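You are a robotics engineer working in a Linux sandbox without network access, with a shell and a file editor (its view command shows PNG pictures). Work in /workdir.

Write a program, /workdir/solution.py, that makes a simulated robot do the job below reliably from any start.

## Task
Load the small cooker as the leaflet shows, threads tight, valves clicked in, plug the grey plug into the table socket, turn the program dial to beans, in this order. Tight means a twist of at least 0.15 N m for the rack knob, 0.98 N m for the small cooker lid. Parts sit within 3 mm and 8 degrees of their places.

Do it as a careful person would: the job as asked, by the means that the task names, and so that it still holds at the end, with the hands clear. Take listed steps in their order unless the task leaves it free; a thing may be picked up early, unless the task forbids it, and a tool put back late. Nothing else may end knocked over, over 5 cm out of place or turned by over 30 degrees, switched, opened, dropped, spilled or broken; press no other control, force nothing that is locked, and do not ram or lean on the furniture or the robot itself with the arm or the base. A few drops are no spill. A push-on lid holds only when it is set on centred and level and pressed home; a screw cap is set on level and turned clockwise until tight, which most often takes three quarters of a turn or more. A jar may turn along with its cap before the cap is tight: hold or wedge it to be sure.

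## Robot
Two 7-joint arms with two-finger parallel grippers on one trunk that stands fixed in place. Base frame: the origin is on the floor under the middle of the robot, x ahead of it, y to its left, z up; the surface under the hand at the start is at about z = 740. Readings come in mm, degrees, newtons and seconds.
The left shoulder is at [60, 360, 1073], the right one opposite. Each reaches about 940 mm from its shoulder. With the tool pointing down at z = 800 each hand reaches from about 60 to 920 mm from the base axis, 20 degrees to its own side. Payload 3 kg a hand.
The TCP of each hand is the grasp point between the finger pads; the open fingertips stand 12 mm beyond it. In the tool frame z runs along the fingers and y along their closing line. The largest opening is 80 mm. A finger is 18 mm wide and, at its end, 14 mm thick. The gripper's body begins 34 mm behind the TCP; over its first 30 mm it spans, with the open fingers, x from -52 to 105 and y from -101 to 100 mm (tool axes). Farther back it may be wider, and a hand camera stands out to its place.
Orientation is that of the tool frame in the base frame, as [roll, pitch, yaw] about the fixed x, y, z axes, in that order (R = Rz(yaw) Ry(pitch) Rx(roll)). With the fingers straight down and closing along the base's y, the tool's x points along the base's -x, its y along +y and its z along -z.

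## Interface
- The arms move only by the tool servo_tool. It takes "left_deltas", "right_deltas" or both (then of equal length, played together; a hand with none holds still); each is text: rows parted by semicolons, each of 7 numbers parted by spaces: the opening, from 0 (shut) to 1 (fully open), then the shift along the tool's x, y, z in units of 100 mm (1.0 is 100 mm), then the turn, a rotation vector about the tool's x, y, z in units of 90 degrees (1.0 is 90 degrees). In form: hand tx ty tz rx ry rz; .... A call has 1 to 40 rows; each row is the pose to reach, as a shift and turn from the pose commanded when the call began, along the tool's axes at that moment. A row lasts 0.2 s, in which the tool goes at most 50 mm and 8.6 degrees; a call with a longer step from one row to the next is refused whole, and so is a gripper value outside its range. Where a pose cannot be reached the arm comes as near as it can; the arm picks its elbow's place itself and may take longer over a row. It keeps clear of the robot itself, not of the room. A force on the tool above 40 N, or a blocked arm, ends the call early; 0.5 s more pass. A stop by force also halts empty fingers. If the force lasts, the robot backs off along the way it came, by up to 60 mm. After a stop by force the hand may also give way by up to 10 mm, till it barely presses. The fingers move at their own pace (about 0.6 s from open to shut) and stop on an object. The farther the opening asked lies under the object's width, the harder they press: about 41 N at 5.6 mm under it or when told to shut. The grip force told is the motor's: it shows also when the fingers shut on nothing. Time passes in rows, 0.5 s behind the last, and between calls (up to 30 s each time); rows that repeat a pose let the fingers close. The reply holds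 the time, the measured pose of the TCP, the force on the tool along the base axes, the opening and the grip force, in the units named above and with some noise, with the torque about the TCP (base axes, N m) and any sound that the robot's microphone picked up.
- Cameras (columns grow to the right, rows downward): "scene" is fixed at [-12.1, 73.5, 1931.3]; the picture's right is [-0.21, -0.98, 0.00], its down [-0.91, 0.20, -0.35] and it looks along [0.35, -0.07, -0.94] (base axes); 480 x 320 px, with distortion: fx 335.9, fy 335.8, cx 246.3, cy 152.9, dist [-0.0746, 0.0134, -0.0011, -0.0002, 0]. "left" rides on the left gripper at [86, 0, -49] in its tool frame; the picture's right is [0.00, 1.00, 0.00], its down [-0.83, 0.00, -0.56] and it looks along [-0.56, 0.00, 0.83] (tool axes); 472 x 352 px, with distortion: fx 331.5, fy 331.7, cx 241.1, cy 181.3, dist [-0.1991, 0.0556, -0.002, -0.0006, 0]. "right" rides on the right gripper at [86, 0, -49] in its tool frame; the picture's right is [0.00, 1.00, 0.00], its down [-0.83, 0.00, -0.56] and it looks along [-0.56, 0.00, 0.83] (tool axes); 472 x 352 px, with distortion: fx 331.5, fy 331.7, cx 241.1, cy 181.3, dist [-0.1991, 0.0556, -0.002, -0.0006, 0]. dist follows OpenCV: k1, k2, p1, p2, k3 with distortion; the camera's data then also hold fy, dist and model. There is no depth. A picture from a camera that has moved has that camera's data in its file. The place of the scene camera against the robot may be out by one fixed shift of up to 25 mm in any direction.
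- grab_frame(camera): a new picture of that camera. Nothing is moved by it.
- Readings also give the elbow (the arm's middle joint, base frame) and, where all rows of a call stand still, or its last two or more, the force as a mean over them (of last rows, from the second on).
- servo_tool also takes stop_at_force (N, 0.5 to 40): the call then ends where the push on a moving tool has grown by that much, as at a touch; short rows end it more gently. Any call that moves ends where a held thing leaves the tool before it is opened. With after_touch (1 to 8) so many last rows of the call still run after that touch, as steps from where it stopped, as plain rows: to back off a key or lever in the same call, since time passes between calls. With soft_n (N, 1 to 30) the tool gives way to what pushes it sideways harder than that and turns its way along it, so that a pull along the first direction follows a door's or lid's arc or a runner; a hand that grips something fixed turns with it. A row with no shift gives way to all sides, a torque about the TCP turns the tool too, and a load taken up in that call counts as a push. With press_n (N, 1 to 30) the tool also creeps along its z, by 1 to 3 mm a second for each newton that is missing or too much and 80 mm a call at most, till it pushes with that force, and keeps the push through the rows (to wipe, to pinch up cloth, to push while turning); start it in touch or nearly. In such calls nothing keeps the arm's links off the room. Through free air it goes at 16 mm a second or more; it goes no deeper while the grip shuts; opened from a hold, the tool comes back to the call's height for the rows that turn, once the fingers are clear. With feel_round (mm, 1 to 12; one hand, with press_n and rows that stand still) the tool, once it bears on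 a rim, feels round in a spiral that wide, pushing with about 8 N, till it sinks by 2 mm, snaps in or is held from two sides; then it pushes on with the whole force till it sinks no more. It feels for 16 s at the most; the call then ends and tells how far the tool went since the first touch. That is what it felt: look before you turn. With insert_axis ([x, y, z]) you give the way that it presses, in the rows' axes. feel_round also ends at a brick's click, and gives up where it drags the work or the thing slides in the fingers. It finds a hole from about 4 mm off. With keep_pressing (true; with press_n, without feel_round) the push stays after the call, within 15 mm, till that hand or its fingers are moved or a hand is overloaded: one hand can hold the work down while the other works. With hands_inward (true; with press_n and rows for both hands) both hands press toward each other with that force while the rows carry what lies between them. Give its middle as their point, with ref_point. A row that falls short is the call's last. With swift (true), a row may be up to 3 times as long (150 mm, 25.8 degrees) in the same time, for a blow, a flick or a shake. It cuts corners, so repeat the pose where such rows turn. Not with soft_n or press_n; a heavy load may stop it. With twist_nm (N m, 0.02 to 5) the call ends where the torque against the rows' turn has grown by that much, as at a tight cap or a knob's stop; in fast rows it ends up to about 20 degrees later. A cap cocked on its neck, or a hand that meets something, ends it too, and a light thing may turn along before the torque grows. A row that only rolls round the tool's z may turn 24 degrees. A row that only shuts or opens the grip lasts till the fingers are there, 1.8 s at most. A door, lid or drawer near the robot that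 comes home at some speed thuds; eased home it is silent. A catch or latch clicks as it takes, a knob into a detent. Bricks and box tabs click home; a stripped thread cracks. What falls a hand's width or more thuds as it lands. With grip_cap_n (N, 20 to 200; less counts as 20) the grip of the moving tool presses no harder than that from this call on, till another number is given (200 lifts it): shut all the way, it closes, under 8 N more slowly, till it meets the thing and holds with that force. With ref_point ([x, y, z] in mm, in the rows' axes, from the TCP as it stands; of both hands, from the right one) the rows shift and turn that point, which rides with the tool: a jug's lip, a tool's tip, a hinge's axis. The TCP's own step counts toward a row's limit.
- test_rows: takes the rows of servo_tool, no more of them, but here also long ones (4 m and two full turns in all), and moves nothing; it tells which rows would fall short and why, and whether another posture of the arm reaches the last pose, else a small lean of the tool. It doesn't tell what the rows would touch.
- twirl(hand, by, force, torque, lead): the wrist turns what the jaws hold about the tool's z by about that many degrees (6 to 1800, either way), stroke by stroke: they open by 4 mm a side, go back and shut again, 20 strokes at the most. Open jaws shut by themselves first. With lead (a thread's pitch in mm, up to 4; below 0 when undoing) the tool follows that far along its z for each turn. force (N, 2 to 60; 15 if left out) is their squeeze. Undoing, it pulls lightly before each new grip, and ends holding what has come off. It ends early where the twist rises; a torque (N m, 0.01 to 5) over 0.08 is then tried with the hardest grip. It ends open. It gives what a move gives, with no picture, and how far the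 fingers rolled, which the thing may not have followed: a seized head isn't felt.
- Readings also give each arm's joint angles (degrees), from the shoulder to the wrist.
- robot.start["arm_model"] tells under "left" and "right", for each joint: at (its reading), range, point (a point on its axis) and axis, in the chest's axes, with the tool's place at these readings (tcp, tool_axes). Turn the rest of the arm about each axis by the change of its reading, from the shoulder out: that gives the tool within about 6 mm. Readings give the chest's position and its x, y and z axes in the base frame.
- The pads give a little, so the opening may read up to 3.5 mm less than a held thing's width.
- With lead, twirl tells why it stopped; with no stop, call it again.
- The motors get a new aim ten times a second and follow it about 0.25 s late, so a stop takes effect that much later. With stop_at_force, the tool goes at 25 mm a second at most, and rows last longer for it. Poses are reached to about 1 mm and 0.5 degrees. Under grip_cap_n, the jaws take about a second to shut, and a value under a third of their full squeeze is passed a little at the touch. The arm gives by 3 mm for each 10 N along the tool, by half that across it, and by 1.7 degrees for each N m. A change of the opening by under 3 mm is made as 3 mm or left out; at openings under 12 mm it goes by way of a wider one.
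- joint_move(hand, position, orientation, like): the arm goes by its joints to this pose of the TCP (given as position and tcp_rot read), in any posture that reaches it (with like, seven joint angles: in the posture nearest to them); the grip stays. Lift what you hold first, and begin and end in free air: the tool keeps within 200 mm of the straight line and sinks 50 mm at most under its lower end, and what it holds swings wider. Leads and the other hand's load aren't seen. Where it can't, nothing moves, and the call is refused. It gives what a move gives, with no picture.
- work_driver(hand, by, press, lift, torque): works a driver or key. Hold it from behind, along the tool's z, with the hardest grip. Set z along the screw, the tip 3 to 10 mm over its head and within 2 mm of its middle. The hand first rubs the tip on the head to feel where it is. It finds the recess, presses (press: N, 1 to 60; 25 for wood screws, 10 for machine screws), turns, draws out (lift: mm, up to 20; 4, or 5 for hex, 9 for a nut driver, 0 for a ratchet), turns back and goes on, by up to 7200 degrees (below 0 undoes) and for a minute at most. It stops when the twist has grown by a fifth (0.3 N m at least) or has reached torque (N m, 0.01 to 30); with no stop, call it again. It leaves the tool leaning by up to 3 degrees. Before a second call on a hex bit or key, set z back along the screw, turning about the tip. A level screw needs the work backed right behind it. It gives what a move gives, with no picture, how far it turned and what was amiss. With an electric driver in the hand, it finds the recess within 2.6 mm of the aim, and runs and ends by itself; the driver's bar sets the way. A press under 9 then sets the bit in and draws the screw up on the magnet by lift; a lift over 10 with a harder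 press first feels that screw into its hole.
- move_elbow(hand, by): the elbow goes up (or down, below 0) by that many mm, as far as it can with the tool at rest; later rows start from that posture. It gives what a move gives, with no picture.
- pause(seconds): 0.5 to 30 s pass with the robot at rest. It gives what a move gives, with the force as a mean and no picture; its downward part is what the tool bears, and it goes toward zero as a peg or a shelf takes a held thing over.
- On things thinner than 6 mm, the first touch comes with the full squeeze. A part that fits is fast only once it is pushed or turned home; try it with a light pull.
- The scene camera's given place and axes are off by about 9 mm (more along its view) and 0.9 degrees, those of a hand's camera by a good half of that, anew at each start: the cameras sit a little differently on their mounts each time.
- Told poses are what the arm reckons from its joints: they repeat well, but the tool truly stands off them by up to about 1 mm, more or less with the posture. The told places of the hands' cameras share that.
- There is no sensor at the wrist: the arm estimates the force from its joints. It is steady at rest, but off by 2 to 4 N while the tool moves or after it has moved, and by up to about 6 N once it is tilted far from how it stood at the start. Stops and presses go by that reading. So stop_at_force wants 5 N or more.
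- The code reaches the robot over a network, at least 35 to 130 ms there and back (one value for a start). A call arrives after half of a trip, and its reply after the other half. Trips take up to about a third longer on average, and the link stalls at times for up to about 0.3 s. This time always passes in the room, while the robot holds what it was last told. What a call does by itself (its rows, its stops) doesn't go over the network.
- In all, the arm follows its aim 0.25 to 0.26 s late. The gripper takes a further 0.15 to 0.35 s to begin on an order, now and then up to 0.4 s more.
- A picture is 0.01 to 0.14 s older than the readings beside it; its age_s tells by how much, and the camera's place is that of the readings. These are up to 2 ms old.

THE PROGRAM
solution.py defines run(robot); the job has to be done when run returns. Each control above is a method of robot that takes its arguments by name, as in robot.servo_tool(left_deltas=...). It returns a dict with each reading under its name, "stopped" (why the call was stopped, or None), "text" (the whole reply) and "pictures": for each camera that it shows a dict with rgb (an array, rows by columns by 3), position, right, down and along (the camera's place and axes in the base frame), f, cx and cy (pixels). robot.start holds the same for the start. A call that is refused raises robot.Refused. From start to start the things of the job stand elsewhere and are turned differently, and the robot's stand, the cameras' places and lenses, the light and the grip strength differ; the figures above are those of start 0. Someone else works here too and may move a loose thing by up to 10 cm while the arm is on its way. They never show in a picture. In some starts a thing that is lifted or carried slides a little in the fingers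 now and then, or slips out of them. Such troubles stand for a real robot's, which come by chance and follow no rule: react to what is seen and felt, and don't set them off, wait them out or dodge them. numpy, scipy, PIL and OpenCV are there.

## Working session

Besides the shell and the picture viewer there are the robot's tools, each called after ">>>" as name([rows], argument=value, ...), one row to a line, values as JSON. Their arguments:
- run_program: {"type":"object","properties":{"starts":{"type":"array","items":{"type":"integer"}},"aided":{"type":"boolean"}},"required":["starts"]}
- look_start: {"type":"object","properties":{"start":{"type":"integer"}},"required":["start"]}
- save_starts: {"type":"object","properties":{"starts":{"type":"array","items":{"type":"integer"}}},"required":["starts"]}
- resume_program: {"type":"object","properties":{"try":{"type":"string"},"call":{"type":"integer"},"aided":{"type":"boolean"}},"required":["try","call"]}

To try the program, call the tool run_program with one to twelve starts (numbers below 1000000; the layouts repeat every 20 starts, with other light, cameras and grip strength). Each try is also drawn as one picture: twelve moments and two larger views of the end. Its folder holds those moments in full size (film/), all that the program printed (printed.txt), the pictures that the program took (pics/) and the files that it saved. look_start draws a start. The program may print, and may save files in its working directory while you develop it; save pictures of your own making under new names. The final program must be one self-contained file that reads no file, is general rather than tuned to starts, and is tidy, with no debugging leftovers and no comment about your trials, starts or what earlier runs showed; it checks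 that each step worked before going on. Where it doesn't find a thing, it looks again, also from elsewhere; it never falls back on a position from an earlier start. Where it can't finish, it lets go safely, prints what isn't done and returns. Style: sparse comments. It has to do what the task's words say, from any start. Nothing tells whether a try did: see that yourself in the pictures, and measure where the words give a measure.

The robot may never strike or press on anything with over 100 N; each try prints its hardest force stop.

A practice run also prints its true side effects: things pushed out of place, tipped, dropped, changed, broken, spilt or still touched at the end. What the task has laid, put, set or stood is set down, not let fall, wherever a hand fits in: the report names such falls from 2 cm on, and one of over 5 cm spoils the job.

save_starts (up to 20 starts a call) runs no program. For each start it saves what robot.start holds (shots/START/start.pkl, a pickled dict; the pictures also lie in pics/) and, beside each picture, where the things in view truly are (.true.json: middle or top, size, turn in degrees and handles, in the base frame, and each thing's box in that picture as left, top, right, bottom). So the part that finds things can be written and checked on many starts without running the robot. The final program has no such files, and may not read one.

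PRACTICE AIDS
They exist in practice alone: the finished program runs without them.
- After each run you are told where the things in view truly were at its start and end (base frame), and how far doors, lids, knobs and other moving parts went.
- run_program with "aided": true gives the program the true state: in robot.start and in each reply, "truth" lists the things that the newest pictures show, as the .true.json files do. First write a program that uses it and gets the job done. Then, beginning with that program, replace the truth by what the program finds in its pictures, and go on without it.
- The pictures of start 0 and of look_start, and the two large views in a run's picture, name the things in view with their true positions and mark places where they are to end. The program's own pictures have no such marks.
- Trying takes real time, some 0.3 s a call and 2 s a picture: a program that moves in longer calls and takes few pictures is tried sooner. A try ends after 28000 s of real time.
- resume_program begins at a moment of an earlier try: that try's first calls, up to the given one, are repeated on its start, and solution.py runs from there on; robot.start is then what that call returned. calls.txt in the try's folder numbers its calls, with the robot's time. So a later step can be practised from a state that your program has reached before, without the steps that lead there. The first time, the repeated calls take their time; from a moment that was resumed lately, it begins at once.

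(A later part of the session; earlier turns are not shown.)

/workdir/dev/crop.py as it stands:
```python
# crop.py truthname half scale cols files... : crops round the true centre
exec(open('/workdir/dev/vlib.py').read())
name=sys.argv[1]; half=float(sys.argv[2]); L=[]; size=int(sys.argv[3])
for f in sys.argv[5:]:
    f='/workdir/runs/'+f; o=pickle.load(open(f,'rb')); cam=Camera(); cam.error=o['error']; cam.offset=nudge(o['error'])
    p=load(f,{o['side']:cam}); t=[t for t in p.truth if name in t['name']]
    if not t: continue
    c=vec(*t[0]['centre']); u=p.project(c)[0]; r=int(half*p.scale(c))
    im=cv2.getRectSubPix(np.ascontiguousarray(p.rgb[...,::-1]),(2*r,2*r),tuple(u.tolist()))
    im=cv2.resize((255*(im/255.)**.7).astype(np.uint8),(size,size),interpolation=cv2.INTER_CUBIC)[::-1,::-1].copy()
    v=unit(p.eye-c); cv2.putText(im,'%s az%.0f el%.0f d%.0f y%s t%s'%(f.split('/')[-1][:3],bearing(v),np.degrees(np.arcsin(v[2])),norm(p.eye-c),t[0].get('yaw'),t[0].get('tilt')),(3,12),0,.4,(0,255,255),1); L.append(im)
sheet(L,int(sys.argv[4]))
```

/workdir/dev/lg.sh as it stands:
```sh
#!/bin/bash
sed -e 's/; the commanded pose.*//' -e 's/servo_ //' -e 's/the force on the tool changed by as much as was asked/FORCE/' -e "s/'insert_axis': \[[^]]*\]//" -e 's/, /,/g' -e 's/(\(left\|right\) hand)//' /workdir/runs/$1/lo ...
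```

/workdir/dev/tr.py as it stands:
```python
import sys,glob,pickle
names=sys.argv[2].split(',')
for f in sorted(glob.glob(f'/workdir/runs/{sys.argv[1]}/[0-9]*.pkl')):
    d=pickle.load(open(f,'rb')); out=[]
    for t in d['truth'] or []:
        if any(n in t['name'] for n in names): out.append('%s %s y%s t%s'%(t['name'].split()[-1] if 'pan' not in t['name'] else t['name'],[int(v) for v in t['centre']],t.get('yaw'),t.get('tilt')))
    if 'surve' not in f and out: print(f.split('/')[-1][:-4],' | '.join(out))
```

```bash
cd /workdir; cat src/c_models.py; cat src/c_picture.py
```

```text
CLOSE, FAR = 1, -1
COLOURS = ('any', 'red', 'blue', 'yellow', 'wood', 'white', 'grey', 'dark', 'plain')


class Model:
    """What a thing looks like: points on its edges, each between two faces, and points on its coloured faces."""

    def __init__(self, *pieces):
        (self.points, self.tangents, self.left, self.right, self.sharp, self.sight,
         self.spots, self.normals, self.colours) = (np.concatenate(column) for column in zip(*pieces))
        self.middle = (self.points.min(0) + self.points.max(0)) / 2
        self.size = norm(self.points - self.middle).max()

    def seen_from(self, eye):
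        """Which edge points lie on the outline or on a plain crease, and which spots face the eye."""
        view = unit(eye - self.points)
        a, b = (view * self.left).sum(1), (view * self.right).sum(1)
        edges = ((a * b < 0) | self.sharp & (np.minimum(a, b) > .15)) & (np.abs((view * self.tangents).sum(1)) < .88)
        return edges & (self.sight * (300 - norm(eye - self.middle)) >= 0), (unit(eye - self.spots) * self.normals).sum(1) > .3


def loft(loops, colour='any', pitch=3.0, frame=np.eye(4), sharp=55, caps=(0, 1), sight=0):
    """The skin over closed loops that run anticlockwise, from the bottom up. An end without a cap has no edge;
    sight is CLOSE or FAR for a piece that looks so from there alone."""
    loops = list(carry(frame, np.array(loops, float)))
    middles = [np.tile(loop.mean(0), (len(loop), 1)) for loop in (loops[0], loops[-1])]
    a = np.array(middles[:1] * caps[0] + loops + middles[1:] * caps[1])
    b = np.roll(a, -1, 1)
    normals = unit(np.cross(b[1:] - a[:-1], a[1:] - b[:-1]))
    start, end, left, right = (np.vstack([p.reshape(-1, 3), q.reshape(-1, 3)]) for p, q in [
        (a[1:-1], a[:-1]), (b[1:-1], a[1:]), (normals[:-1], np.roll(normals, 1, 1)), (normals[1:], normals)])
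    bend = (left * right).sum(1)
    counts = np.floor(norm(end - start) / pitch + np.arange(len(start)) * .618 % 1).astype(int) * (bend < .9999)
    i = np.repeat(np.arange(len(start)), counts)
    along = (np.concatenate([np.arange(n) for n in counts]) + .5) / counts[i]
    points = start[i] + (end - start)[i] * along[:, None]

    area = np.cumsum(norm(np.cross(b[1:] - a[:-1], a[1:] - b[:-1])).ravel() / 2)
    k = np.arange(.5, area[-1] / (2.5 * pitch) ** 2 * (colour != 'any'))
    j = np.searchsorted(area, k * (2.5 * pitch) ** 2)
    u, v = (.15 + .7 * (k * f % 1)[:, None] for f in (.755, .57))
    low, high = (p.reshape(-1, 3)[j] * (1 - u) + q.reshape(-1, 3)[j] * u for p, q in [(a[:-1], b[:-1]), (a[1:], b[1:])])
    return (points, unit(end - start)[i], left[i], right[i], bend[i] < np.cos(np.radians(sharp)),
            np.full(len(i), sight), low * (1 - v) + high * v, normals.reshape(-1, 3)[j], np.full(len(j), COLOURS.index(colour)))


def lathe(profile, *style, **options):
    a = np.linspace(0, 2 * np.pi, int(24 + max(r for r, _ in profile) / 2), endpoint=False)
    return loft([np.c_[r * np.cos(a), r * np.sin(a), z + 0 * a] for r, z in profile], *style, **options)


def oblong(x, y, z, radius=0.0):
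    """A level loop round a rectangle, with its corners rounded."""
    corners = [(x[1] - radius, y[1] - radius), (x[0] + radius, y[1] - radius),
               (x[0] + radius, y[0] + radius), (x[1] - radius, y[0] + radius)]
    return [(cx + radius * np.cos(a), cy + radius * np.sin(a), z) for i, (cx, cy) in enumerate(corners)
            for a in np.radians(90 * i + np.linspace(0, 90, 4 if radius else 1))]


def brick(x, y, z, *style, radius=0.0, **options):
    """A box with all its edges rounded."""
    steps = [(1 - np.sin(a), 1 - np.cos(a)) for a in np.radians([0, 45, 90])] if radius else [(0, 0)]
    levels = [(radius * d, z[0] + radius * h) for d, h in steps] + [(radius * d, z[1] - radius * h) for d, h in steps[::-1]]
    return loft([oblong((x[0] + d, x[1] - d), (y[0] + d, y[1] - d), h, radius and radius - d + .01) for d, h in levels],
                *style, **options)


def patch(x, y, *style, **options):
    return loft([oblong(x, y, -.1), oblong(x, y, 0)], *style, **options)


def disc(radius, *style, **options):
    return lathe([(radius, -.1), (radius, 0)], *style, **options)


def holder(frame, x, y, depth):
    inner = both(x - 2), both(y - 2)
    return loft([oblong(both(x), both(y), -depth), oblong(both(x), both(y), 0), oblong(*inner, 0), oblong(*inner, -1)],
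                'dark', 3, frame, caps=(1, 0))


def pan(colour, filling):
    return Model(lathe([(79.4, 5), (81.9, 42), (80.1, 42), (79.1, 30)], colour, 5, caps=OPEN),
                 lathe([(13.6, 28), (13.6, 41), (12.6, 42), (6.4, 42), (6.4, 41)], colour, 2.5, caps=OPEN, sharp=40),
                 lathe([(70, 26), (25, 26)], filling, 8, caps=OPEN))


def cap(colour, radius, height):
    return Model(lathe([(radius - .5, 0), (radius, .5), (radius, height - 2.6), (radius - .8, height - .8),
                        (radius - 2.6, height)], colour, 2))


OPEN = (0, 0)
FACING = turn(y=-90) @ turn(z=-90)
MODELS = {
    'cooker': Model(
        lathe([(114.4, 160), (114.4, 184.8), (97.1, 184.8), (94, 177)], 'dark', 6, caps=OPEN),
        *[brick((116, 138.4), both(26.2), (167.2, 177.3), 'dark', 4, frame=turn(z=a), radius=2) for a in (65, -115)],
        patch(both(50.4), (43, 156), 'plain', 5, shift(-119.2) @ FACING),
        holder(SPOON_HOLDER, 4.8, 29, 47.4), holder(CUP_HOLDER, 23.2, 13.8, 22.7)),
    'dial': Model(brick(both(4.7), both(17.5), (8, 22), 'dark', 2, frame=FACING, radius=1.5),
                  patch(both(1.8), (1.9, 16.1), 'white', .8, FACING @ shift(z=22.2))),
    'leaflet': Model(patch(both(213), (0, 332), 'plain', 10, LEAFLET @ FACING),
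                     patch(both(229), (143, 157), 'any', 10, shift(-96) @ FACING)),
    'socket': Model(
        patch(both(42), (5.8, 88), 'white', 4, FACING), disc(25.6, 'any', 4, FACING @ shift(0, 46.4)),
        brick((10.7, 53.3), both(45.5), (3, 93), 'white', 5, radius=2),
        *[patch((x - 1.4, x + 1.4), (46.7, 54.1), 'any', 1, FACING, sight=CLOSE) for x in both(6.2)],
        disc(2.4, 'any', 1, FACING @ shift(0, 38.4), sight=CLOSE)),
    'block': Model(brick(both(18), both(18), (0, 15.5), 'wood', 2.5), disc(3.9, 'any', 2, shift(z=15.5))),
    'pot': Model(lathe([(99, 138.4), (100.1, 138.9), (100.1, 139.6), (91, 139.6), (91, 134)], 'plain', 6, caps=OPEN),
                 lathe([(93.4, 15), (93.4, 125)], 'any', 8, caps=OPEN)),
    'rack': Model(
        lathe([(69.4, 15.2), (70.4, 15.2), (70.4, 15.5), (61.6, 15.5), (61.6, 15.2), (62.6, 15.2)], 'plain', 5, caps=OPEN),
        *[brick((14, 58), both(4.2), (15.2, 15.5), 'plain', 4, frame=turn(z=a)) for a in (0, 120, 240)],
        lathe([(5.8, 25), (5.8, 96.8), (3.1, 96.8)], 'any', 3, caps=OPEN), lathe([(3.1, 99), (3.1, 110)], 'any', 1.5)),
    'bean pan': pan('blue', 'dark'),
    'rice pan': pan('yellow', 'any'),
    'knob': cap('red', 15.3, 22),
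    'lid': Model(
        lathe([(111.4, 0), (114.4, 0), (114.8, 24), (110.8, 31), (100, 40), (60, 46)], 'dark', 6),
        lathe([(11.3, -10), (11.3, 0), (3.5, 0), (3.5, -1)], 'plain', 1.2, FLOAT_SEAT, caps=OPEN),
        lathe([(4, -11), (4, 0)], 'any', 1.2, STEAM_PIN),
        lathe([(9.2, -38), (9.2, 38)], 'any', 5, LID_HANDLE @ turn(y=90), caps=OPEN)),
    'steam valve': cap('grey', 13.5, 24),
    'float valve': Model(lathe([(2.2, 0), (2.9, .7), (2.9, 9.9)], 'plain', 1.2, caps=(1, 0)),
                         lathe([(6.5, 10.9), (6.5, 22.9), (5.8, 23.6)], 'red', 1.5)),
    'drip cup': Model(loft([oblong(both(x), both(y), z, radius) for x, y, z, radius in [
        (19.8, 11.8, 0, 1.8), (19.8, 11.3, 42.9, 1.8), (19.3, 10.9, 42.9, 1), (19.3, 10.9, 41, 1)]],
        'plain', 2.5, caps=(1, 0))),
    'spoon': Model(loft([oblong(both(x), both(y), z, 1.5) for x, y, z in [
        (2, 13.2, 0), (2, 19.8, 3.5), (2, 25.4, 11), (2, 25.4, 54), (6.7, 8.8, 73.5), (6.7, 8.8, 168.6)]], 'white', 3)),
    'plug': Model(
        brick((-27.4, 0), both(13.4), (0, 24.2), 'plain', 2, radius=3.4, sight=CLOSE),
        patch((-26.8, -.6), both(13), 'any', 2, shift(z=23), sight=FAR),
        *[brick((2, 15.9), (y - .75, y + .75), (12.4, 21.2), 'any', 2.5) for y in both(6.4)],
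        lathe([(2.3, 2), (2.3, 19.8)], 'any', 2, shift(z=4.1) @ turn(y=90), sight=CLOSE),
        lathe([(6, 28), (4.5, 39)], 'plain', 2, shift(z=12) @ turn(y=-90), caps=OPEN)),
}


def ramp(values, zero, one):
    return np.clip((values - zero) / (one - zero), 0, 1)


def nudge(x):
    return shift(*x[:3]) @ turn(*x[3:])


def classify(rgb):
    """How well each pixel suits each of COLOURS and, last, the table's green."""
    smooth = cv2.GaussianBlur(rgb, (0, 0), .7)
    r, g, b = np.log(smooth + 12).transpose(2, 0, 1)
    light, green, warm = smooth.mean(2), g - (r + b) / 2, r - b
    even = ramp(np.abs(warm), .4, .27)
    plain = even * ramp(np.abs(green), .14, .07)
    return np.dstack([0 * r, ramp(green, -.07, -.17) * ramp(warm, .25, .45), ramp(warm, -.25, -.4),
                      ramp(warm, .33, .48) * ramp(green, .05, .12),
                      ramp(warm, .25, .38) * ramp(np.abs(green - .04), .16, .1), plain * ramp(light, 60, 110),
                      plain * ramp(light, 18, 32) * ramp(light, 215, 175), plain * ramp(light, 200, 140), plain,
                      even * ramp(green, .07, .13)])


class Camera:
    """A hand's camera and how far it sits from where it is told to be."""

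    def __init__(self):
        self.error, self.offset = np.zeros(6), np.eye(4)


class Picture:
    def __init__(self, shot, camera, tool, gap):
        self.camera, self.tool, self.gap = camera, tool, gap
        self.told = shift(*shot['position'])
        self.told[:3, :3] = Rotation.from_matrix(np.array([shot['right'], shot['down'], shot['along']]).T).as_matrix()
        self.focus, self.centre = vec(shot['f'], shot.get('fy', shot['f'])), vec(shot['cx'], shot['cy'])
        self.distortion = shot.get('dist', np.zeros(5))
        rgb = shot['rgb'].astype(np.float32)
        self.image = cv2.GaussianBlur(np.sqrt(rgb * 255), (0, 0), .6)
        self.size = vec(*rgb.shape[1::-1])
        self.grains = {}
        self.paints = classify(rgb).astype(np.float16)
        self.fingers = [(tool @ turn(z=a) @ shift(y=gap / 2), box) for a in (0, 180)
                        for box in (Box(both(14), (-4, 19), (-10, 17)), Box(both(16), (-2, 32), (-40, -4)))]

    def grain(self, blur):
        """The direction of the edges round each pixel, as a doubled angle whose length tells how plain they are."""
        blur = round(max(blur, .7) * 2) / 2
        if blur not in self.grains:
            gx, gy = (cv2.Sobel(self.image, -1, dx, 1 - dx) / 8 for dx in (1, 0))
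            xx, yy, xy = ((a * b).sum(2) for a, b in [(gx, gx), (gy, gy), (gx, gy)])
            tensor = np.dstack([xx - yy, 2 * xy, xx + yy]) / np.sqrt(1 + (xx + yy) / 100)[..., None]
            tensor = cv2.GaussianBlur(tensor, (0, 0), blur)
            self.grains[blur] = (tensor[..., :2] / (tensor[..., 2:] + 12 / max(1, blur))).astype(np.float16)
        return self.grains[blur]

    @property
    def pose(self):
        return self.told @ self.camera.offset

    @property
    def eye(self):
        return place_of(self.pose)

    def scale(self, place):
        """Pixels per mm at the place."""
        return self.focus[0] / norm(place - self.eye)

    def project(self, points):
        """The pixels of the points, and which of them lie in the picture."""
        local = carry(inverse(self.pose), points)
        depth = np.maximum(local[..., 2], 1)
        x, y = local[..., 0] / depth, local[..., 1] / depth
        k1, k2, p1, p2, k3 = self.distortion
        square = x * x + y * y
        r = np.minimum(square, 1.4)
        scale = 1 + r * (k1 + r * (k2 + r * k3)) + 2 * (p1 * y + p2 * x)
        pixels = np.stack([x * scale + p2 * r, y * scale + p1 * r], -1) * self.focus + self.centre
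        return pixels, (depth > 10) & (square < 1.4) & ((pixels > 2) & (pixels < self.size - 3)).all(-1)

    def read(self, layers, pixels):
        columns, rows = np.clip(np.rint(pixels), 0, self.size - 1).astype(int).T
        return layers[rows.T, columns.T].astype(np.float32)

    def shows(self, points, world):
        eye = self.eye
        return self.project(points)[1] & ~hidden(self.fingers, points, eye) & ~world.hides(points, eye)

    def facing(self, name, T):
        """The indices of the model's edge points and spots that the thing at T turns to the camera."""
        model, eye = MODELS[name], carry(inverse(T), self.eye)
        edges, spots = map(np.flatnonzero, model.seen_from(eye))
        free = ~World({name: np.eye(4)}).hides(np.vstack([model.points[edges], model.spots[spots]]), eye)
        return edges[free[:len(edges)]], spots[free[len(edges):]]

    def features(self, name, T, world):
        """Those of them that the picture shows, and what share of the edge points that is."""
        model = MODELS[name]
        if not self.project(carry(T, model.points[::7]))[1].any():
            return [], [], 0
        edges, spots = self.facing(name, T)
        shown = self.shows(carry(T, np.vstack([model.points[edges], model.spots[spots]])), world.without(name))
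        return edges[shown[:len(edges)]], spots[shown[len(edges):]], shown[:len(edges)].sum() / max(1, len(edges))

    def across(self, points, tangents):
        pixels, inside = self.project(points)
        along = unit(self.project(points + tangents * .1)[0] - pixels)
        return pixels, along[..., ::-1] * vec(1, -1), inside

    def rate(self, name, edges, spots, poses, blur):
        """How well the edges and the colours of the picture agree with the thing at each of the poses."""
        model, R, t = MODELS[name], poses[:, :3, :3].transpose(0, 2, 1), poses[:, None, :3, 3]
        pixels, n, inside = self.across(model.points[edges] @ R + t, model.tangents[edges] @ R)
        grain = self.read(self.grain(blur), pixels)
        match = grain[..., 0] * (n[..., 0] ** 2 - n[..., 1] ** 2) + grain[..., 1] * 2 * n[..., 0] * n[..., 1]
        pixels, shown = self.project(model.spots[spots] @ R + t)
        paint = self.read(self.paints, pixels)[:, np.arange(len(spots)), model.colours[spots]]
        paint = ((paint * shown).sum(1) + .25) / (shown.sum(1) + .5)
        return (match * inside).sum(1) / (.8 * inside.sum(1) + .2 * len(edges) + 3) * paint

    def find_edges(self, points, tangents, reach):
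        """The edge nearest to each point within reach pixels: its pixel, its normal and a weight."""
        pixels, n, _ = self.across(points, tangents)
        steps = np.arange(-reach - 1, reach + 1.01, .5)
        spread = pixels[:, None] + steps[:, None] * n[:, None]
        side = (n[:, ::-1] * vec(1, -1))[:, None]
        left, middle, right = (cv2.remap(self.image, (spread + k * side).astype(np.float32), None, cv2.INTER_CUBIC,
                                         borderMode=cv2.BORDER_REPLICATE) for k in (-1, 0, 1))
        profile = (left + middle + right) / 3
        slope = norm(profile[:, 2:] - profile[:, :-2])
        before, here, after = slope[:, :-2], slope[:, 1:-1], slope[:, 2:]
        merit = np.sqrt(here) * np.exp(-.5 * (steps[2:-2] / reach) ** 2) * ((here >= after) & (here > before))
        i = np.arange(len(points)), merit.argmax(1)
        offset = steps[2:-2][i[1]] + .25 * (before - after)[i] / np.minimum((before + after - 2 * here)[i], -1e-6)
        return pixels + offset[:, None] * n, n, (merit[i] > 0) * ramp(here[i], 2.5, 12)


class Unknown:
    """A pose to be fitted, free to shift and turn in the given frame by about the given amounts."""

    def __init__(self, name, pose, freedom, frame=None):
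        self.name, self.first, self.freedom = name, pose, vec(*freedom)
        self.frame = shift(*place_of(pose)) if frame is None else frame
        self.change = np.zeros(6)

    @property
    def pose(self):
        return self.frame @ nudge(self.change) @ inverse(self.frame) @ self.first


def leverage(frame, points, pulls):
    R = frame[:3, :3]
    return np.hstack([pulls @ R, np.radians(np.cross(points - frame[:3, 3], pulls) @ R)])


def adjust(sightings, world, reaches, cameras=(), seeming=None):
    """Fits the unknowns of the (picture, unknown) pairs, and the errors of the cameras, to the pictures' edges.

    seeming tells where the thing seems to be in each picture while the cameras' errors are still unknown.
    """
    unknowns = list({id(unknown): unknown for _, unknown in sightings}.values())
    if not unknowns:
        return
    owners = unknowns + list(cameras)
    scale = np.concatenate([u.freedom for u in unknowns] + [vec(5, 5, 7, .5, .5, .5) for _ in cameras])
    values = [u.change for u in unknowns] + [camera.error for camera in cameras]
    for reach in reaches:
        found = []
        for picture, unknown in sightings:
            model, T = MODELS[unknown.name], seeming[picture] if seeming else unknown.pose
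            edges = picture.features(unknown.name, T, world)[0]
            if len(edges) > 5:
                found.append((picture, unknown, model.points[edges], *picture.find_edges(
                    carry(T, model.points[edges]), model.tangents[edges] @ T[:3, :3].T, reach)))
        for _ in range(3):
            normal, side = np.eye(len(scale)), -np.concatenate(values) / np.where(scale, scale, 1)
            for picture, unknown, local, targets, n, weights in found:
                points = carry(unknown.pose, local)
                pixels = picture.project(points + np.eye(4, 3, -1)[:, None] * .1)[0]
                pulls = ((pixels[1:] - pixels[0]) * n).sum(-1).T * 10
                miss = ((targets - pixels[0]) * n).sum(1)
                J = np.zeros((len(points), len(owners), 6))
                J[:, owners.index(unknown)] = leverage(unknown.frame, points, pulls)
                if picture.camera in cameras:
                    J[:, owners.index(picture.camera)] = -leverage(picture.pose, points, pulls)
                J = J.reshape(len(points), -1) * scale
                weights = weights * min(2, 100 / len(points)) / (1 + (miss / (6 if seeming else max(.4, reach / 4))) ** 2)
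                normal += J.T @ (J * weights[:, None])
                side += J.T @ (miss * weights)
            for value, step in zip(values, (np.linalg.solve(normal, side) * scale).reshape(-1, 6)):
                value += step
            for camera in cameras:
                camera.offset = nudge(camera.error)
```

```bash
cd /workdir; for r in runs/0{15,16,17,20,22,24}_start*; do l=$(grep -a "REFIT spoon" $r/log.txt 2>/dev/null | grep -a " 82[0-9]\.[0-9]\]" | tail -1); [ -n "$l" ] && echo "$(basename $r) $(echo $l | sed 's/REFIT spoon//; s/moved.*err/err/' | cut -c1-110)"; done; for n in 85 86 91; do dev/lg.sh 024_start$n 200 | awk '/STEP spoon/{p=1} /SEARCH|STEP plug/{p=0} p' | sed -e 's/q\[[^]]*\]//' | cut -c1-170; done
```

```text
015_start41  True rate 0.45 share 0.89 err [-0.7 3.4 1.5] yaw 118.7/28 tilt 0.0/0
015_start43  True rate 0.69 share 0.89 err [-1.1 3. 1.2] yaw 118.4/28 tilt 0.0/0
015_start44  True rate 0.70 share 0.89 err [-0.1 0.6 -0.1] yaw 117.9/28 tilt 0.0/0
015_start48  True rate 0.60 share 0.85 err [-1.2 5.6 -0.7] yaw 116.7/28 tilt 0.0/2
015_start50  True rate 0.66 share 0.87 err [-0.9 1.1 1.2] yaw 118.9/28 tilt 0.0/0
015_start51  True rate 0.71 share 0.88 err [-0.8 1.4 2.6] yaw 117.5/28 tilt 0.0/0
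016_start46  True rate 0.71 share 0.87 err [-1.8 3.7 1.2] yaw 118.3/28 tilt 0.0/0
016_start47  True rate 0.79 share 0.83 err [-1.1 2.9 1.1] yaw 118.1/28 tilt 0.0/0
016_start53  True rate 0.72 share 0.89 err [-0.2 1.3 0.6] yaw 117.9/28 tilt 0.0/0
016_start55  True rate 0.79 share 0.75 err [0.9 0.8 0.1] yaw 118.1/28 tilt 0.0/0
016_start56  True rate 0.69 share 0.89 err [-0.2 1.6 1.4] yaw 117.6/28 tilt 0.0/0
016_start57  True rate 0.70 share 0.86 err [-0.2 0.6 -2.4] yaw 116.5/28 tilt 0.0/4
016_start59  True rate 0.67 share 0.84 err [-1.2 0.1 -0.1] yaw 119.0/29 tilt 0.0/0
017_start54  True rate 0.65 share 0.88 err [0.9 0.5 0.1] yaw 118.0/28 tilt 0.0/2
017_start61  True rate 0.72 share 0.83 err [-2.5 4.4 2.8] yaw 119.0/28 tilt 0.0/2
017_start62  True rate 0.71 share 0.87 err [-0.1 -0.1 1.8] yaw 118.8/28 tilt 0.0/0
017_start63  True rate 0.72 share 0.88 err [-0.7 2. 1.9] yaw 118.4/28 tilt 0.0/0
017_start64  True rate 0.69 share 0.86 err [-2.4 4.1 2.9] yaw 117.3/28 tilt 0.0/3
017_start65  True rate 0.68 share 0.88 err [-0.3 0.6 1.3] yaw 118.5/28 tilt 0.0/0
020_start57  True rate 0.51 share 0.81 err [ 1.2 -0.6 0.5] yaw 117.1/28 tilt 0.0/0
020_start59  True rate 0.61 share 0.85 err [-1.4 0.3 -0.2] yaw 118.4/29 tilt 0.0/0
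020_start60  True rate 0.48 share 0.93 err [-1.5 0.5 -0.2] yaw 117.9/28 tilt 0.0/2
020_start66  True rate 0.70 share 0.88 err [-2.1 2.3 0.9] yaw 117.9/28 tilt 0.0/0
020_start68  True rate 0.50 share 0.30 err [1.4 1.1 0.2] yaw 117.9/28 tilt 0.0/0
020_start70  True rate 0.73 share 0.90 err [-1.7 2. 0.6] yaw 118.6/28 tilt 0.0/0
020_start71  True rate 0.49 share 0.89 err [0.4 1.9 0.9] yaw 118.7/28 tilt 0.0/0
020_start72  True rate 0.74 share 0.75 err [ 0.8 -0.1 0.7] yaw 118.1/28 tilt 0.0/3
022_start77  True rate 0.58 share 0.86 err [ 1.2 -0.8 0.5] yaw 118.2/28 tilt 0.0/0
022_start81  True rate 0.74 share 0.85 err [-0.8 2.2 1.4] yaw 117.5/28 tilt 0.0/4
022_start83  False rate 0.30 share 0.90 err [ 1.2 -1.7 -0.4] yaw 117.9/28 tilt 0.0/3
022_start84  True rate 0.76 share 0.89 err [-1.6 1.5 1.8] yaw 118.7/28 tilt 0.0/0
024_start85  False rate 0.18 share 0.95 err [-2.7 4.3 -0.4] yaw 118.2/28 tilt 0.0/3
024_start86  False rate 0.41 share 0.90 err [ 1.5 -2.9 -0.4] yaw 117.7/28 tilt 0.0/4
024_start87  False rate 0.11 share 0.89 err [ 0.7 -4.2 -0.4] yaw 118.6/28 tilt 0.0/4
024_start88  True rate 0.64 share 0.90 err [ 0.9 0.1 -1.1] yaw 118.3/28 tilt 0.0/0
024_start89  True rate 0.47 share 0.26 err [ 1. 1.1 -0.1] yaw 118.4/28 tilt 0.0/0
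024_start91  True rate 0.75 share 0.85 err [-0.7 1.2 0.4] yaw 118.3/28 tilt 0.0/0
024_start92  True rate 0.73 share 0.75 err [-0.2 -0.7 0.6] yaw 118.8/28 tilt 0.0/0
024_start93  True rate 0.58 share 0.85 err [-0.3 1.9 0.4] yaw 117.6/27 tilt 0.0/0
STEP spoon real 1356 cpu 82
PLAN spoon right 7.7 [ 548.5 -528.5  756. ] [570.9 102.5 929.6] 28
#295 t752 r  p[493.4,-536.2,861.0] r[179.9,28.2,-172.0] F[-2.3,1.5,1.2] M[-0.12,0.01,-0.26] gap 37.8  
   look 296_spoon r
   REFIT spoon True rate 0.81 share 1.00 moved [ 0.7 -0.1  0. ] at [ 653.2 -514.1  746.7] err [-0.   0.4 -0.3] yaw -172.2/-172 tilt 90.0/90
#297 t753 r  p[533.5,-530.0,784.2] r[179.9,27.8,-172.4] F[-1.9,1.3,0.8] M[-0.24,0.07,-0.25] gap 37.8  
#298 t756 r {'stop_at_force': 9} p[549.7,-528.6,756.1] r[179.9,27.8,-172.4] F[-2.0,2.0,0.7] M[-0.14,-0.01,-0.23] gap 37.8  
#299 t758 r {'grip_cap_n': 200} p[549.7,-528.6,756.0] r[179.9,27.8,-172.4] F[-2.0,2.0,0.7] M[-0.13,-0.02,-0.23] gap 17.2  
#300 t760 r  p[549.6,-528.3,815.8] r[179.9,27.8,-172.4] F[-2.3,1.5,0.5] M[-0.09,-0.02,-0.29] gap 17.2  
#302 t768 r  p[568.7,102.7,1005.5] r[-179.6,-62.5,-62.1] F[-4.0,0.9,-1.6] M[-0.29,0.07,0.03] gap 17.2  
#303 t769 r  p[570.9,102.7,1007.1] r[-179.8,-62.0,-61.9] F[-5.0,0.8,-2.2] M[-0.29,-0.06,0.05] gap 17.2  
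#304 t770 r  p[570.7,101.5,982.4] r[179.5,-62.5,-61.3] F[-4.1,1.6,-1.9] M[-0.25,-0.13,0.03] gap 17.2  
#305 t771 r  p[570.7,103.3,981.8] r[-179.6,-61.9,-62.1] F[-4.5,1.7,-1.8] M[-0.27,-0.13,0.01] gap 17.2  
#306 t773 r {'stop_at_force': 6} p[570.6,103.8,975.9] r[-179.6,-61.9,-62.1] F[-4.7,2.0,-0.4] M[-0.21,-0.13,0.06] gap 17.2  stopped in row 6 : FORCE
#307 t774 r  p[570.8,103.3,982.0] r[-179.6,-61.9,-62.1] F[-4.3,2.0,-2.2] M[-0.29,-0.1,-0.12] gap 17.2  
#308 t775 r  p[570.0,104.2,981.7] r[179.5,-62.5,-61.8] F[-4.2,0.9,-2.6] M[-0.28,-0.08,-0.08] gap 17.2  
#309 t777 r {'stop_at_force': 6} p[570.3,104.5,975.7] r[179.5,-62.5,-61.8] F[-3.3,0.8,-1.5] M[-0.28,-0.02,-0.04] gap 17.2  stopped in row 6 : FORCE
#310 t778 r  p[570.2,104.6,981.8] r[179.5,-62.5,-61.7] F[-3.5,1.2,-3.0] M[-0.34,-0.01,-0.12] gap 17.2  
#311 t779 r  p[570.9,100.4,982.8] r[-179.6,-61.9,-62.1] F[-4.2,1.1,-2.7] M[-0.32,0.0,-0.04] gap 17.2  
#312 t781 r {'stop_at_force': 6} p[571.8,100.5,964.3] r[-179.0,-61.9,-62.6] F[-2.8,2.1,-1.3] M[-0.2,-0.19,0.08] gap 17.2  
#313 t785 r {'stop_at_force': 8} p[572.1,100.7,930.9] r[-178.9,-62.0,-62.7] F[-3.9,1.5,0.0] M[-0.17,-0.04,0.13] gap 17.2  stopped in row 13 : FORCE
#314 t786 r  p[571.3,100.1,930.8] r[-179.9,-62.1,-61.8] F[-4.1,1.4,-1.9] M[-0.2,-0.01,0.06] gap 31.2  
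#315 t788 r  p[570.7,99.9,1050.7] r[-180.0,-62.0,-61.7] F[-4.3,0.9,-3.2] M[-0.43,-0.12,0.05] gap 31.2  
   look 316_spoon r
   REFIT spoon False rate 0.17 share 0.85 moved [0. 0. 0.] at [575.3  94.3 824.6] err [-2.7  4.3 -0.4] yaw 118.2/28 tilt 0.0/3
#318 t792 r  p[596.9,57.1,1106.2] r[-179.7,-8.9,-60.2] F[-1.7,0.3,0.2] M[-0.08,0.05,-0.13] gap 80.0  
   look 319_spoon r
#321 t796 r  p[537.8,72.4,1105.3] r[-179.9,-9.1,-149.8] F[-0.6,-0.5,0.0] M[0.02,0.27,-0.1] gap 80.0  
   look 322_spoon r
   REFIT spoon False rate 0.18 share 0.95 moved [0. 0. 0.] at [575.3  94.3 824.6] err [-2.7  4.3 -0.4] yaw 118.2/28 tilt 0.0/3
STEP spoon real 1295 cpu 95
PLAN spoon right 10.0 [ 455.4 -553.4  756. ] [474.2 103.4 929.6] 28
#345 t787 r  p[400.4,-540.6,861.8] r[180.0,28.1,167.2] F[-0.9,1.2,0.5] M[-0.14,0.0,-0.13] gap 35.9  stops so far: 1,the hardest at 40 N
   look 346_spoon r
   REFIT spoon True rate 0.79 share 1.00 moved [2.7 0.1 0. ] at [ 560.5 -576.5  746.7] err [ 1.7  0.5 -0.3] yaw 167.1/167 tilt 90.0/90
#347 t788 r  p[443.9,-549.5,784.0] r[179.9,28.0,167.2] F[-0.7,0.0,-0.6] M[-0.05,-0.18,0.04] gap 35.9  stops so far: 1,the hardest at 40 N
#348 t792 r {'stop_at_force': 9} p[457.6,-552.6,756.3] r[179.9,28.0,166.7] F[-0.4,-0.8,-0.6] M[-0.03,-0.15,0.05] gap 35.9  stops so far: 1,the hardest at 40 N
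#349 t793 r {'grip_cap_n': 200} p[458.3,-553.3,756.4] r[179.9,28.0,166.7] F[-0.1,-0.3,-0.5] M[-0.1,-0.1,0.04] gap 17.2  stops so far: 1,the hardest at 40 N
#350 t795 r  p[457.7,-552.8,815.8] r[179.9,28.0,166.7] F[-1.4,0.9,-1.3] M[-0.32,-0.25,-0.07] gap 17.2  stops so far: 1,the hardest at 40 N
#352 t803 r  p[472.5,104.5,1006.1] r[179.7,-62.1,-61.8] F[-1.4,-0.9,0.9] M[-0.1,-0.35,0.14] gap 17.2  stops so far: 1,the hardest at 40 N
#353 t804 r  p[474.7,103.9,1006.7] r[179.8,-62.1,-62.3] F[-1.0,0.1,0.7] M[-0.26,-0.27,0.0] gap 17.2  stops so far: 1,the hardest at 40 N
#354 t805 r  p[473.9,103.6,982.4] r[179.8,-62.1,-61.8] F[-0.9,-1.2,0.2] M[0.01,-0.35,0.05] gap 17.2  stops so far: 1,the hardest at 40 N
#355 t806 r  p[474.2,103.5,982.5] r[-179.4,-61.7,-63.0] F[-1.0,-0.8,1.0] M[0.16,-0.32,0.0] gap 17.2  stops so far: 1,the hardest at 40 N
#356 t808 r {'stop_at_force': 6} p[473.8,103.8,977.7] r[-179.3,-61.8,-63.1] F[-1.0,-0.4,1.9] M[-0.04,-0.46,-0.02] gap 17.2  stops so far: 1,the hardest at 40 N | stopped 
#357 t809 r  p[473.7,104.1,981.8] r[-179.4,-61.7,-63.0] F[-1.5,-0.3,0.4] M[-0.08,-0.41,-0.1] gap 17.2  stops so far: 1,the hardest at 40 N
#358 t810 r  p[473.1,105.0,982.7] r[179.8,-62.0,-61.8] F[-1.2,0.2,0.3] M[-0.1,-0.44,-0.1] gap 17.2  stops so far: 1,the hardest at 40 N
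#359 t812 r {'stop_at_force': 6} p[473.2,105.2,964.9] r[179.8,-62.0,-61.8] F[-0.6,0.6,0.8] M[-0.18,-0.25,-0.07] gap 17.2  stops so far: 1,the hardest at 40 N
#360 t815 r {'stop_at_force': 8} p[472.9,105.7,932.6] r[179.8,-62.3,-61.8] F[-1.3,1.7,0.7] M[-0.24,-0.36,0.03] gap 17.2  stops so far: 1,the hardest at 40 N | stopped in 
#361 t816 r  p[474.0,105.3,932.4] r[179.8,-62.3,-61.9] F[-1.4,0.8,0.1] M[-0.21,-0.29,0.05] gap 31.2  stops so far: 1,the hardest at 40 N
#362 t819 r  p[424.3,199.5,988.2] r[179.8,-62.2,-61.8] F[-0.6,0.8,1.6] M[-0.05,-0.3,-0.05] gap 31.2  stops so far: 1,the hardest at 40 N
   look 363_spoon r
   REFIT spoon False rate 0.55 share 0.89 moved [0. 0. 0.] at [478.5  95.1 824.6] err [ 1.5 -2.9 -0.4] yaw 117.7/28 tilt 0.0/4
#365 t823 r  p[499.7,57.0,1105.8] r[-179.8,-8.7,-60.4] F[-1.2,-0.3,-1.1] M[0.21,-0.29,-0.01] gap 79.6  stops so far: 1,the hardest at 40 N
   look 366_spoon r
#368 t826 r  p[441.3,73.2,1105.9] r[-179.7,-9.2,-150.0] F[-1.1,0.8,-0.7] M[0.12,-0.09,0.03] gap 79.6  stops so far: 1,the hardest at 40 N
   look 369_spoon r
   REFIT spoon False rate 0.41 share 0.90 moved [0. 0. 0.] at [478.5  95.1 824.6] err [ 1.5 -2.9 -0.4] yaw 117.7/28 tilt 0.0/4
STEP spoon real 1269 cpu 81
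PLAN spoon right 11.4 [ 447.3 -537.8  756. ] [473.  103.4 929.6] 28
#312 t740 r  p[520.6,-179.6,1189.9] r[-179.4,-40.1,118.0] F[2.0,-1.1,-0.2] M[0.19,0.09,-0.03] gap 35.6  
#313 t743 joint_ r  p[392.6,-524.7,1190.3] r[179.9,27.8,166.5] F[-2.3,-0.8,1.4] M[0.24,-0.17,0.14] gap 35.6  
#314 t747 joint_ r  p[500.1,-382.1,1190.4] r[179.8,27.8,166.6] F[-2.7,-0.6,2.3] M[0.18,-0.24,0.33] gap 35.6  
#316 t753 r  p[392.9,-525.9,861.8] r[-179.7,28.2,166.5] F[-1.2,-2.0,1.5] M[0.15,-0.11,0.28] gap 35.6  
#317 t754 r  p[392.7,-524.5,861.7] r[-179.7,28.2,166.5] F[-1.6,-2.5,2.3] M[0.42,-0.01,0.16] gap 35.6  
   look 318_spoon r
   REFIT spoon True rate 0.85 share 1.00 moved [ 2.1 -0.4  0. ] at [ 551.5 -562.7  746.7] err [ 1.9  0.4 -0.3] yaw 166.3/166 tilt 90.0/90
#319 t756 r  p[434.2,-533.6,784.2] r[179.6,27.9,166.2] F[-2.0,-1.4,2.0] M[0.1,0.02,0.21] gap 35.6  
#320 t759 r {'stop_at_force': 9} p[449.4,-538.4,756.7] r[180.0,27.7,166.4] F[-1.3,0.4,1.4] M[0.05,-0.01,0.16] gap 35.6  
#321 t761 r {'grip_cap_n': 200} p[449.4,-538.4,756.6] r[180.0,27.7,166.4] F[-1.3,0.5,1.3] M[0.06,-0.01,0.16] gap 17.2  
#322 t763 r  p[449.6,-538.3,816.1] r[-179.9,27.7,166.4] F[-2.6,0.3,2.0] M[0.12,-0.24,0.05] gap 17.2  
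#324 t771 r  p[472.1,103.9,1008.3] r[-179.0,-62.3,-62.8] F[-3.5,-2.3,0.8] M[0.38,-0.17,0.62] gap 17.2  
#325 t772 r  p[472.2,103.9,982.5] r[179.5,-62.5,-61.4] F[-4.6,-1.5,0.6] M[0.12,-0.22,0.65] gap 17.2  
#326 t773 r  p[472.4,103.8,982.3] r[-179.6,-62.2,-62.3] F[-3.5,-1.3,0.2] M[0.25,-0.32,0.45] gap 17.2  
#327 t774 r {'stop_at_force': 6} p[472.6,103.9,974.5] r[-179.7,-62.2,-62.2] F[-3.8,-0.8,1.6] M[0.22,-0.17,0.59] gap 17.2  stopped in row 6 : FORCE
#328 t776 r  p[472.6,103.8,982.1] r[-179.6,-62.3,-62.3] F[-3.4,-1.9,1.6] M[0.33,-0.29,0.43] gap 17.2  
#329 t776 r  p[471.7,106.0,983.0] r[-179.6,-62.3,-62.3] F[-3.2,-2.4,1.1] M[0.41,-0.15,0.48] gap 17.2  
#330 t778 r {'stop_at_force': 6} p[471.4,106.0,974.4] r[-179.7,-62.2,-62.2] F[-4.1,-2.3,1.7] M[0.37,-0.25,0.61] gap 17.2  stopped in row 7 : FORCE
#331 t779 r  p[471.9,105.9,982.7] r[179.5,-62.3,-61.5] F[-4.5,-2.3,-0.6] M[0.12,-0.46,0.58] gap 17.2  
#332 t780 r  p[474.0,102.2,982.4] r[179.5,-62.4,-61.5] F[-5.4,-2.7,0.6] M[0.21,-0.2,0.72] gap 17.2  
#333 t783 r {'stop_at_force': 6} p[474.2,102.0,964.6] r[-179.8,-62.3,-61.7] F[-5.1,-3.1,2.6] M[0.49,-0.13,0.75] gap 17.2  
#334 t786 r {'stop_at_force': 8} p[473.8,102.8,929.4] r[-179.8,-62.3,-61.8] F[-3.2,-0.4,1.4] M[0.26,-0.28,0.52] gap 17.2  stopped in row 13 : FORCE
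#335 t787 r  p[473.8,102.8,929.4] r[-179.8,-62.2,-61.8] F[-3.2,-0.6,1.1] M[0.26,-0.27,0.51] gap 31.4  
#336 t789 r  p[422.5,195.4,985.5] r[-179.9,-62.2,-61.7] F[-4.0,-0.6,1.8] M[0.24,-0.4,0.56] gap 31.4  
   look 337_spoon r
   REFIT spoon True rate 0.75 share 0.85 moved [-0.1  1.   0.8] at [477.3  96.2 825.4] err [-0.7  1.2  0.4] yaw 118.3/28 tilt 0.0/0
```

```bash
cd /workdir; dev/lg.sh 024_start90 200 | awk '/STEP drip/{p=1} p' | sed -e 's/q\[[^]]*\]//' | grep -v "^#.*gap \(80\|79\)" | head -50 | cut -c1-190; python dev/tr.py 024_start90 "drip cup" | tail -5;  echo; dev/lg.sh 024_start94 200 | awk '/STEP float/{p=1} p' | sed -e 's/q\[[^]]*\]//' | grep -v "^#.*gap \(80\|79\)" | head -40 | cut -c1-190
```

```text
STEP drip cup real 1266 cpu 80
PLAN drip cup left 33.1 [424.  -58.1 777. ] [520. 210. 777.] 45
#304 t745 l  p[519.8,-33.1,1189.5] r[-179.9,-0.1,74.6] F[0.2,-0.6,-1.8] M[0.08,-0.07,0.0] gap 42.4  
#306 t754 l  p[375.6,-49.1,826.0] r[-179.9,-45.0,-10.3] F[-1.8,-1.0,0.0] M[0.01,-0.28,0.15] gap 42.4  
   look 307_drip l
   REFIT drip cup True rate 0.70 share 1.00 moved [-1.3 -0.3  0. ] at [422.7 -58.5 740. ] err [1.7 1.5 0. ] yaw -8.8/172 tilt 0.0/0
#308 t756 l  p[400.2,-54.6,800.3] r[-179.7,-45.0,-8.9] F[-1.2,-1.2,-0.9] M[-0.02,-0.22,0.09] gap 42.4  
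#309 t759 l {'stop_at_force': 9} p[422.8,-59.6,776.7] r[179.6,-45.2,-8.5] F[-1.6,-2.1,-1.5] M[-0.12,-0.2,0.28] gap 42.4  
#310 t761 l {'grip_cap_n': 25} p[422.8,-59.6,776.7] r[179.6,-45.2,-8.5] F[-1.5,-2.0,-1.3] M[-0.11,-0.19,0.26] gap 23.8  
#311 t763 l  p[380.8,-52.6,819.4] r[179.6,-45.2,-8.5] F[-0.9,-0.1,-0.6] M[0.04,-0.27,-0.11] gap 17.7  stopped in row 7 : the held thing left the tool
FAILURE the drip cup slipped in the hand
#312 t764 l  p[380.9,-52.6,819.3] r[179.6,-45.2,-8.5] F[-0.8,0.1,-0.6] M[0.03,-0.26,-0.12] gap 0.0  
#313 t766 l  p[380.9,-52.6,819.3] r[179.6,-45.2,-8.5] F[-0.8,0.2,-0.7] M[0.02,-0.27,-0.13] gap 59.7  
#314 t767 l  p[381.1,-52.7,879.1] r[179.6,-45.2,-8.5] F[-2.1,-0.5,-2.9] M[0.04,-0.51,0.03] gap 59.7  
#316 t770 l  p[423.6,-52.3,922.3] r[179.6,-45.2,-8.5] F[-1.0,-1.6,-0.9] M[-0.06,-0.22,0.14] gap 59.7  
#317 test l (row 4: joint 5,6 at its end (1 is at the shoulder); short by 11.0 mm and 0.0 degrees; another posture of the arm reaches the last pose)
#318 test l (row 4: joint 5,6 at its end (1 is at the shoulder); short by 11.0 mm and 0.0 degrees; another posture of the arm reaches the last pose)
#319 test l (row 4: joint 5,6 at its end (1 is at the shoulder); short by 7.0 mm and 0.0 degrees; another posture of the arm reaches the last pose)
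#320 test l (row 5: joint 5,6 at its end (1 is at the shoulder); short by 39.0 mm and 1.0 degrees; another posture of the arm reaches the last pose)
#321 test l (row 7: joint 5,6 at its end (1 is at the shoulder); short by 16.0 mm and 0.0 degrees; another posture of the arm reaches the last pose)
#322 test l (row 7: joint 5,6 at its end (1 is at the shoulder); short by 22.0 mm and 0.0 degrees; another posture of the arm reaches the last pose)
#323 test l (row 7: joint 5,6 at its end (1 is at the shoulder); short by 34.0 mm and 1.0 degrees; another posture of the arm reaches the last pose)
#324 test l (row 7: joint 5,6 at its end (1 is at the shoulder); short by 5.0 mm and 0.0 degrees; another posture of the arm reaches the last pose)
#325 test l (row 4: joint 5,6 at its end (1 is at the shoulder); short by 41.0 mm and 6.0 degrees; another posture of the arm reaches the last pose)
#326 test l (row 3: joint 5,6 at its end (1 is at the shoulder); short by 11.0 mm and 2.0 degrees; another posture of the arm reaches the last pose)
#327 test l (row 4: joint 5,6 at its end (1 is at the shoulder); short by 41.0 mm and 8.0 degrees; another posture of the arm reaches the last pose)
#328 test l (row 4: joint 5,6 at its end (1 is at the shoulder); short by 19.0 mm and 4.0 degrees; another posture of the arm reaches the last pose)
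#329 test l (row 5: joint 1,5 at its end (1 is at the shoulder); short by 34.0 mm and 7.0 degrees; another posture of the arm reaches the last pose)
#330 test l (row 9: joint 5,6 at its end (1 is at the shoulder); short by 38.0 mm and 8.0 degrees; another posture of the arm reaches the last pose)
#332 t778 l  p[399.6,599.4,1149.4] r[180.0,0.0,-144.8] F[-0.2,0.6,-1.1] M[-0.05,-0.04,0.16] gap 59.7  
   look 335_drip r
   look 338_drip r
   REFIT cooker True rate 0.51 share 0.52 moved [ 0.4 -0.   0. ] at [591.4 -73.6 740. ] err [1.4 0.4 0. ] yaw -0.2/0 tilt 0.0/0
SEARCH drip cup [380.6 -52.6 804.1]
   look 341_drip r
   look 344_drip r
   LOCATE drip cup 0.62 at [384.3 -60.4 751.7] err [-16.7  12.6  11.7] yaw -24.1/0 tilt 90.0/67
   look 347_drip r
   look 350_drip r
   LOCATE drip cup 0.43 at [387.8 -62.6 751.7] err [-13.2  10.4  11.7] yaw -22.6/0 tilt 90.0/67
STUDY drip cup False true [401.0,-73.0,759.0] 155.0 67
   look 353_drip r
   look 356_drip r
   look 359_drip r
   look 362_drip r
   LOCATE drip cup 0.74 at [383.4 -58.3 751.7] err [-17.6  14.7  11.7] yaw -26.3/0 tilt 90.0/67
   look 365_drip r
   LOCATE drip cup 0.40 at [431.3 -72.1 751.7] err [30.3  0.9 11.7] yaw 170.9/0 tilt 90.0/67
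STUDY drip cup False true [401.0,-73.0,759.0] 155.0 67
   look 372_drip l
803_drip cup [401, -73, 759] y155.0 t67
810_drip cup [401, -73, 759] y155.0 t67
813_drip cup [401, -73, 759] y155.0 t67
818_drip cup [401, -73, 759] y155.0 t67
821_drip cup [401, -73, 759] y155.0 t67

STEP float valve real 1300 cpu 88
PLAN float valve left 9.0 [222.8 -72.9 755.1] [249.   30.  755.1] 20
#331 t786 r  p[399.4,-600.2,1149.4] r[179.7,0.0,145.1] F[-0.8,-0.2,-0.9] M[0.12,0.09,-0.03] gap 39.3  
#333 t794 l  p[198.1,-73.8,821.0] r[-179.8,-19.9,3.0] F[1.3,-1.2,1.6] M[-0.07,0.21,0.07] gap 31.4  
   look 334_float l
   REFIT float valve True rate 0.77 share 1.00 moved [-0.7 -0.1  0. ] at [209.1 -73.7 746.5] err [-0.9 -1.  -0.5] yaw 3.2/3 tilt 90.0/91
#335 t796 l  p[211.5,-74.1,785.0] r[179.7,-19.9,3.1] F[1.5,0.3,2.4] M[0.01,0.18,-0.06] gap 31.4  
#336 t799 l {'stop_at_force': 9} p[221.6,-73.0,755.7] r[-179.9,-20.3,3.4] F[0.9,0.0,0.7] M[-0.18,0.18,0.08] gap 31.4  
#337 t800 l {'grip_cap_n': 200} p[221.6,-73.0,755.6] r[-179.9,-20.3,3.4] F[0.8,-0.1,0.7] M[-0.17,0.16,0.08] gap 12.5  
#338 t802 l  p[222.0,-72.4,815.2] r[-179.9,-20.3,3.4] F[1.3,-1.0,-0.6] M[0.1,0.04,0.02] gap 12.5  
#340 t808 l  p[247.0,19.5,870.2] r[-180.0,-19.9,163.3] F[1.4,-1.9,0.7] M[0.21,0.1,0.04] gap 0.0  stopped in row 23 : the held thing left the tool
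FAILURE the float valve slipped in the hand
#341 t809 l  p[247.1,19.3,870.1] r[180.0,-20.0,163.3] F[1.2,-1.7,0.6] M[0.1,0.12,0.04] gap 0.0  
#342 t811 l  p[247.1,19.3,870.1] r[180.0,-20.0,163.3] F[1.3,-1.5,0.5] M[0.09,0.13,0.05] gap 60.1  
#343 t812 l  p[247.2,19.7,930.7] r[-180.0,-19.9,163.3] F[-0.3,-0.2,-0.8] M[-0.02,-0.22,0.08] gap 60.1  
#345 t817 l  p[399.3,599.9,1149.1] r[179.9,-0.1,-145.0] F[0.7,-0.3,2.0] M[-0.16,-0.17,0.03] gap 60.1  
   look 348_float r
   look 351_float r
   REFIT cooker True rate 0.59 share 0.52 moved [0.1 0.2 0. ] at [490.1 -74.9 740. ] err [ 0.1 -0.9  0. ] yaw -0.2/0 tilt 0.0/0
SEARCH float valve [247.9  19.1 861. ]
   look 356_float l
   look 360_float l
   LOCATE float valve 0.71 at [338.4 -14.4 746.5] err [ 0.4 -0.5 -0.5] yaw -5.2/-95 tilt 90.0/91
FAILURE there is no way to take the float valve
   look 366_float r
   look 369_float r
   REFIT cooker True rate 0.54 share 0.52 moved [-0.3 -0.3  0. ] at [489.8 -75.2 740. ] err [-0.2 -1.2  0. ] yaw -0.1/0 tilt 0.0/0
FAILURE there is no way to take the float valve
   look 372_float r
   look 375_float r
   REFIT cooker True rate 0.70 share 0.40 moved [0.2 0.2 0. ] at [489.9 -75.  740. ] err [-0.1 -1.   0. ] yaw -0.1/0 tilt 0.0/0
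FAILURE there is no way to take the float valve
   look 378_float r
   look 381_float r
   REFIT cooker True rate 0.68 share 0.41 moved [0.2 0.  0. ] at [490.1 -75.  740. ] err [ 0.1 -1.   0. ] yaw 0.1/0 tilt 0.0/0
FAILURE there is no way to take the float valve
END real 1423 cpu 112
```

```bash
cd /workdir/runs; python ../dev/crop.py "drip cup" 60 300 4 024_start90/307_drip.pkl 024_start90/341_drip.pkl 024_start90/344_drip.pkl 024_start90/347_drip.pkl 024_start90/350_drip.pkl 024_start90/365_drip.pkl 024_start90/335_drip.pkl 024_start90/338_drip.pkl; cp /workdir/tmp/m.png /workdir/tmp/m1.png; python ../dev/crop.py "float valve" 90 400 3 024_start94/356_float.pkl 024_start94/360_float.pkl 024_start94/351_float.pkl
```

```text
(no output)
```

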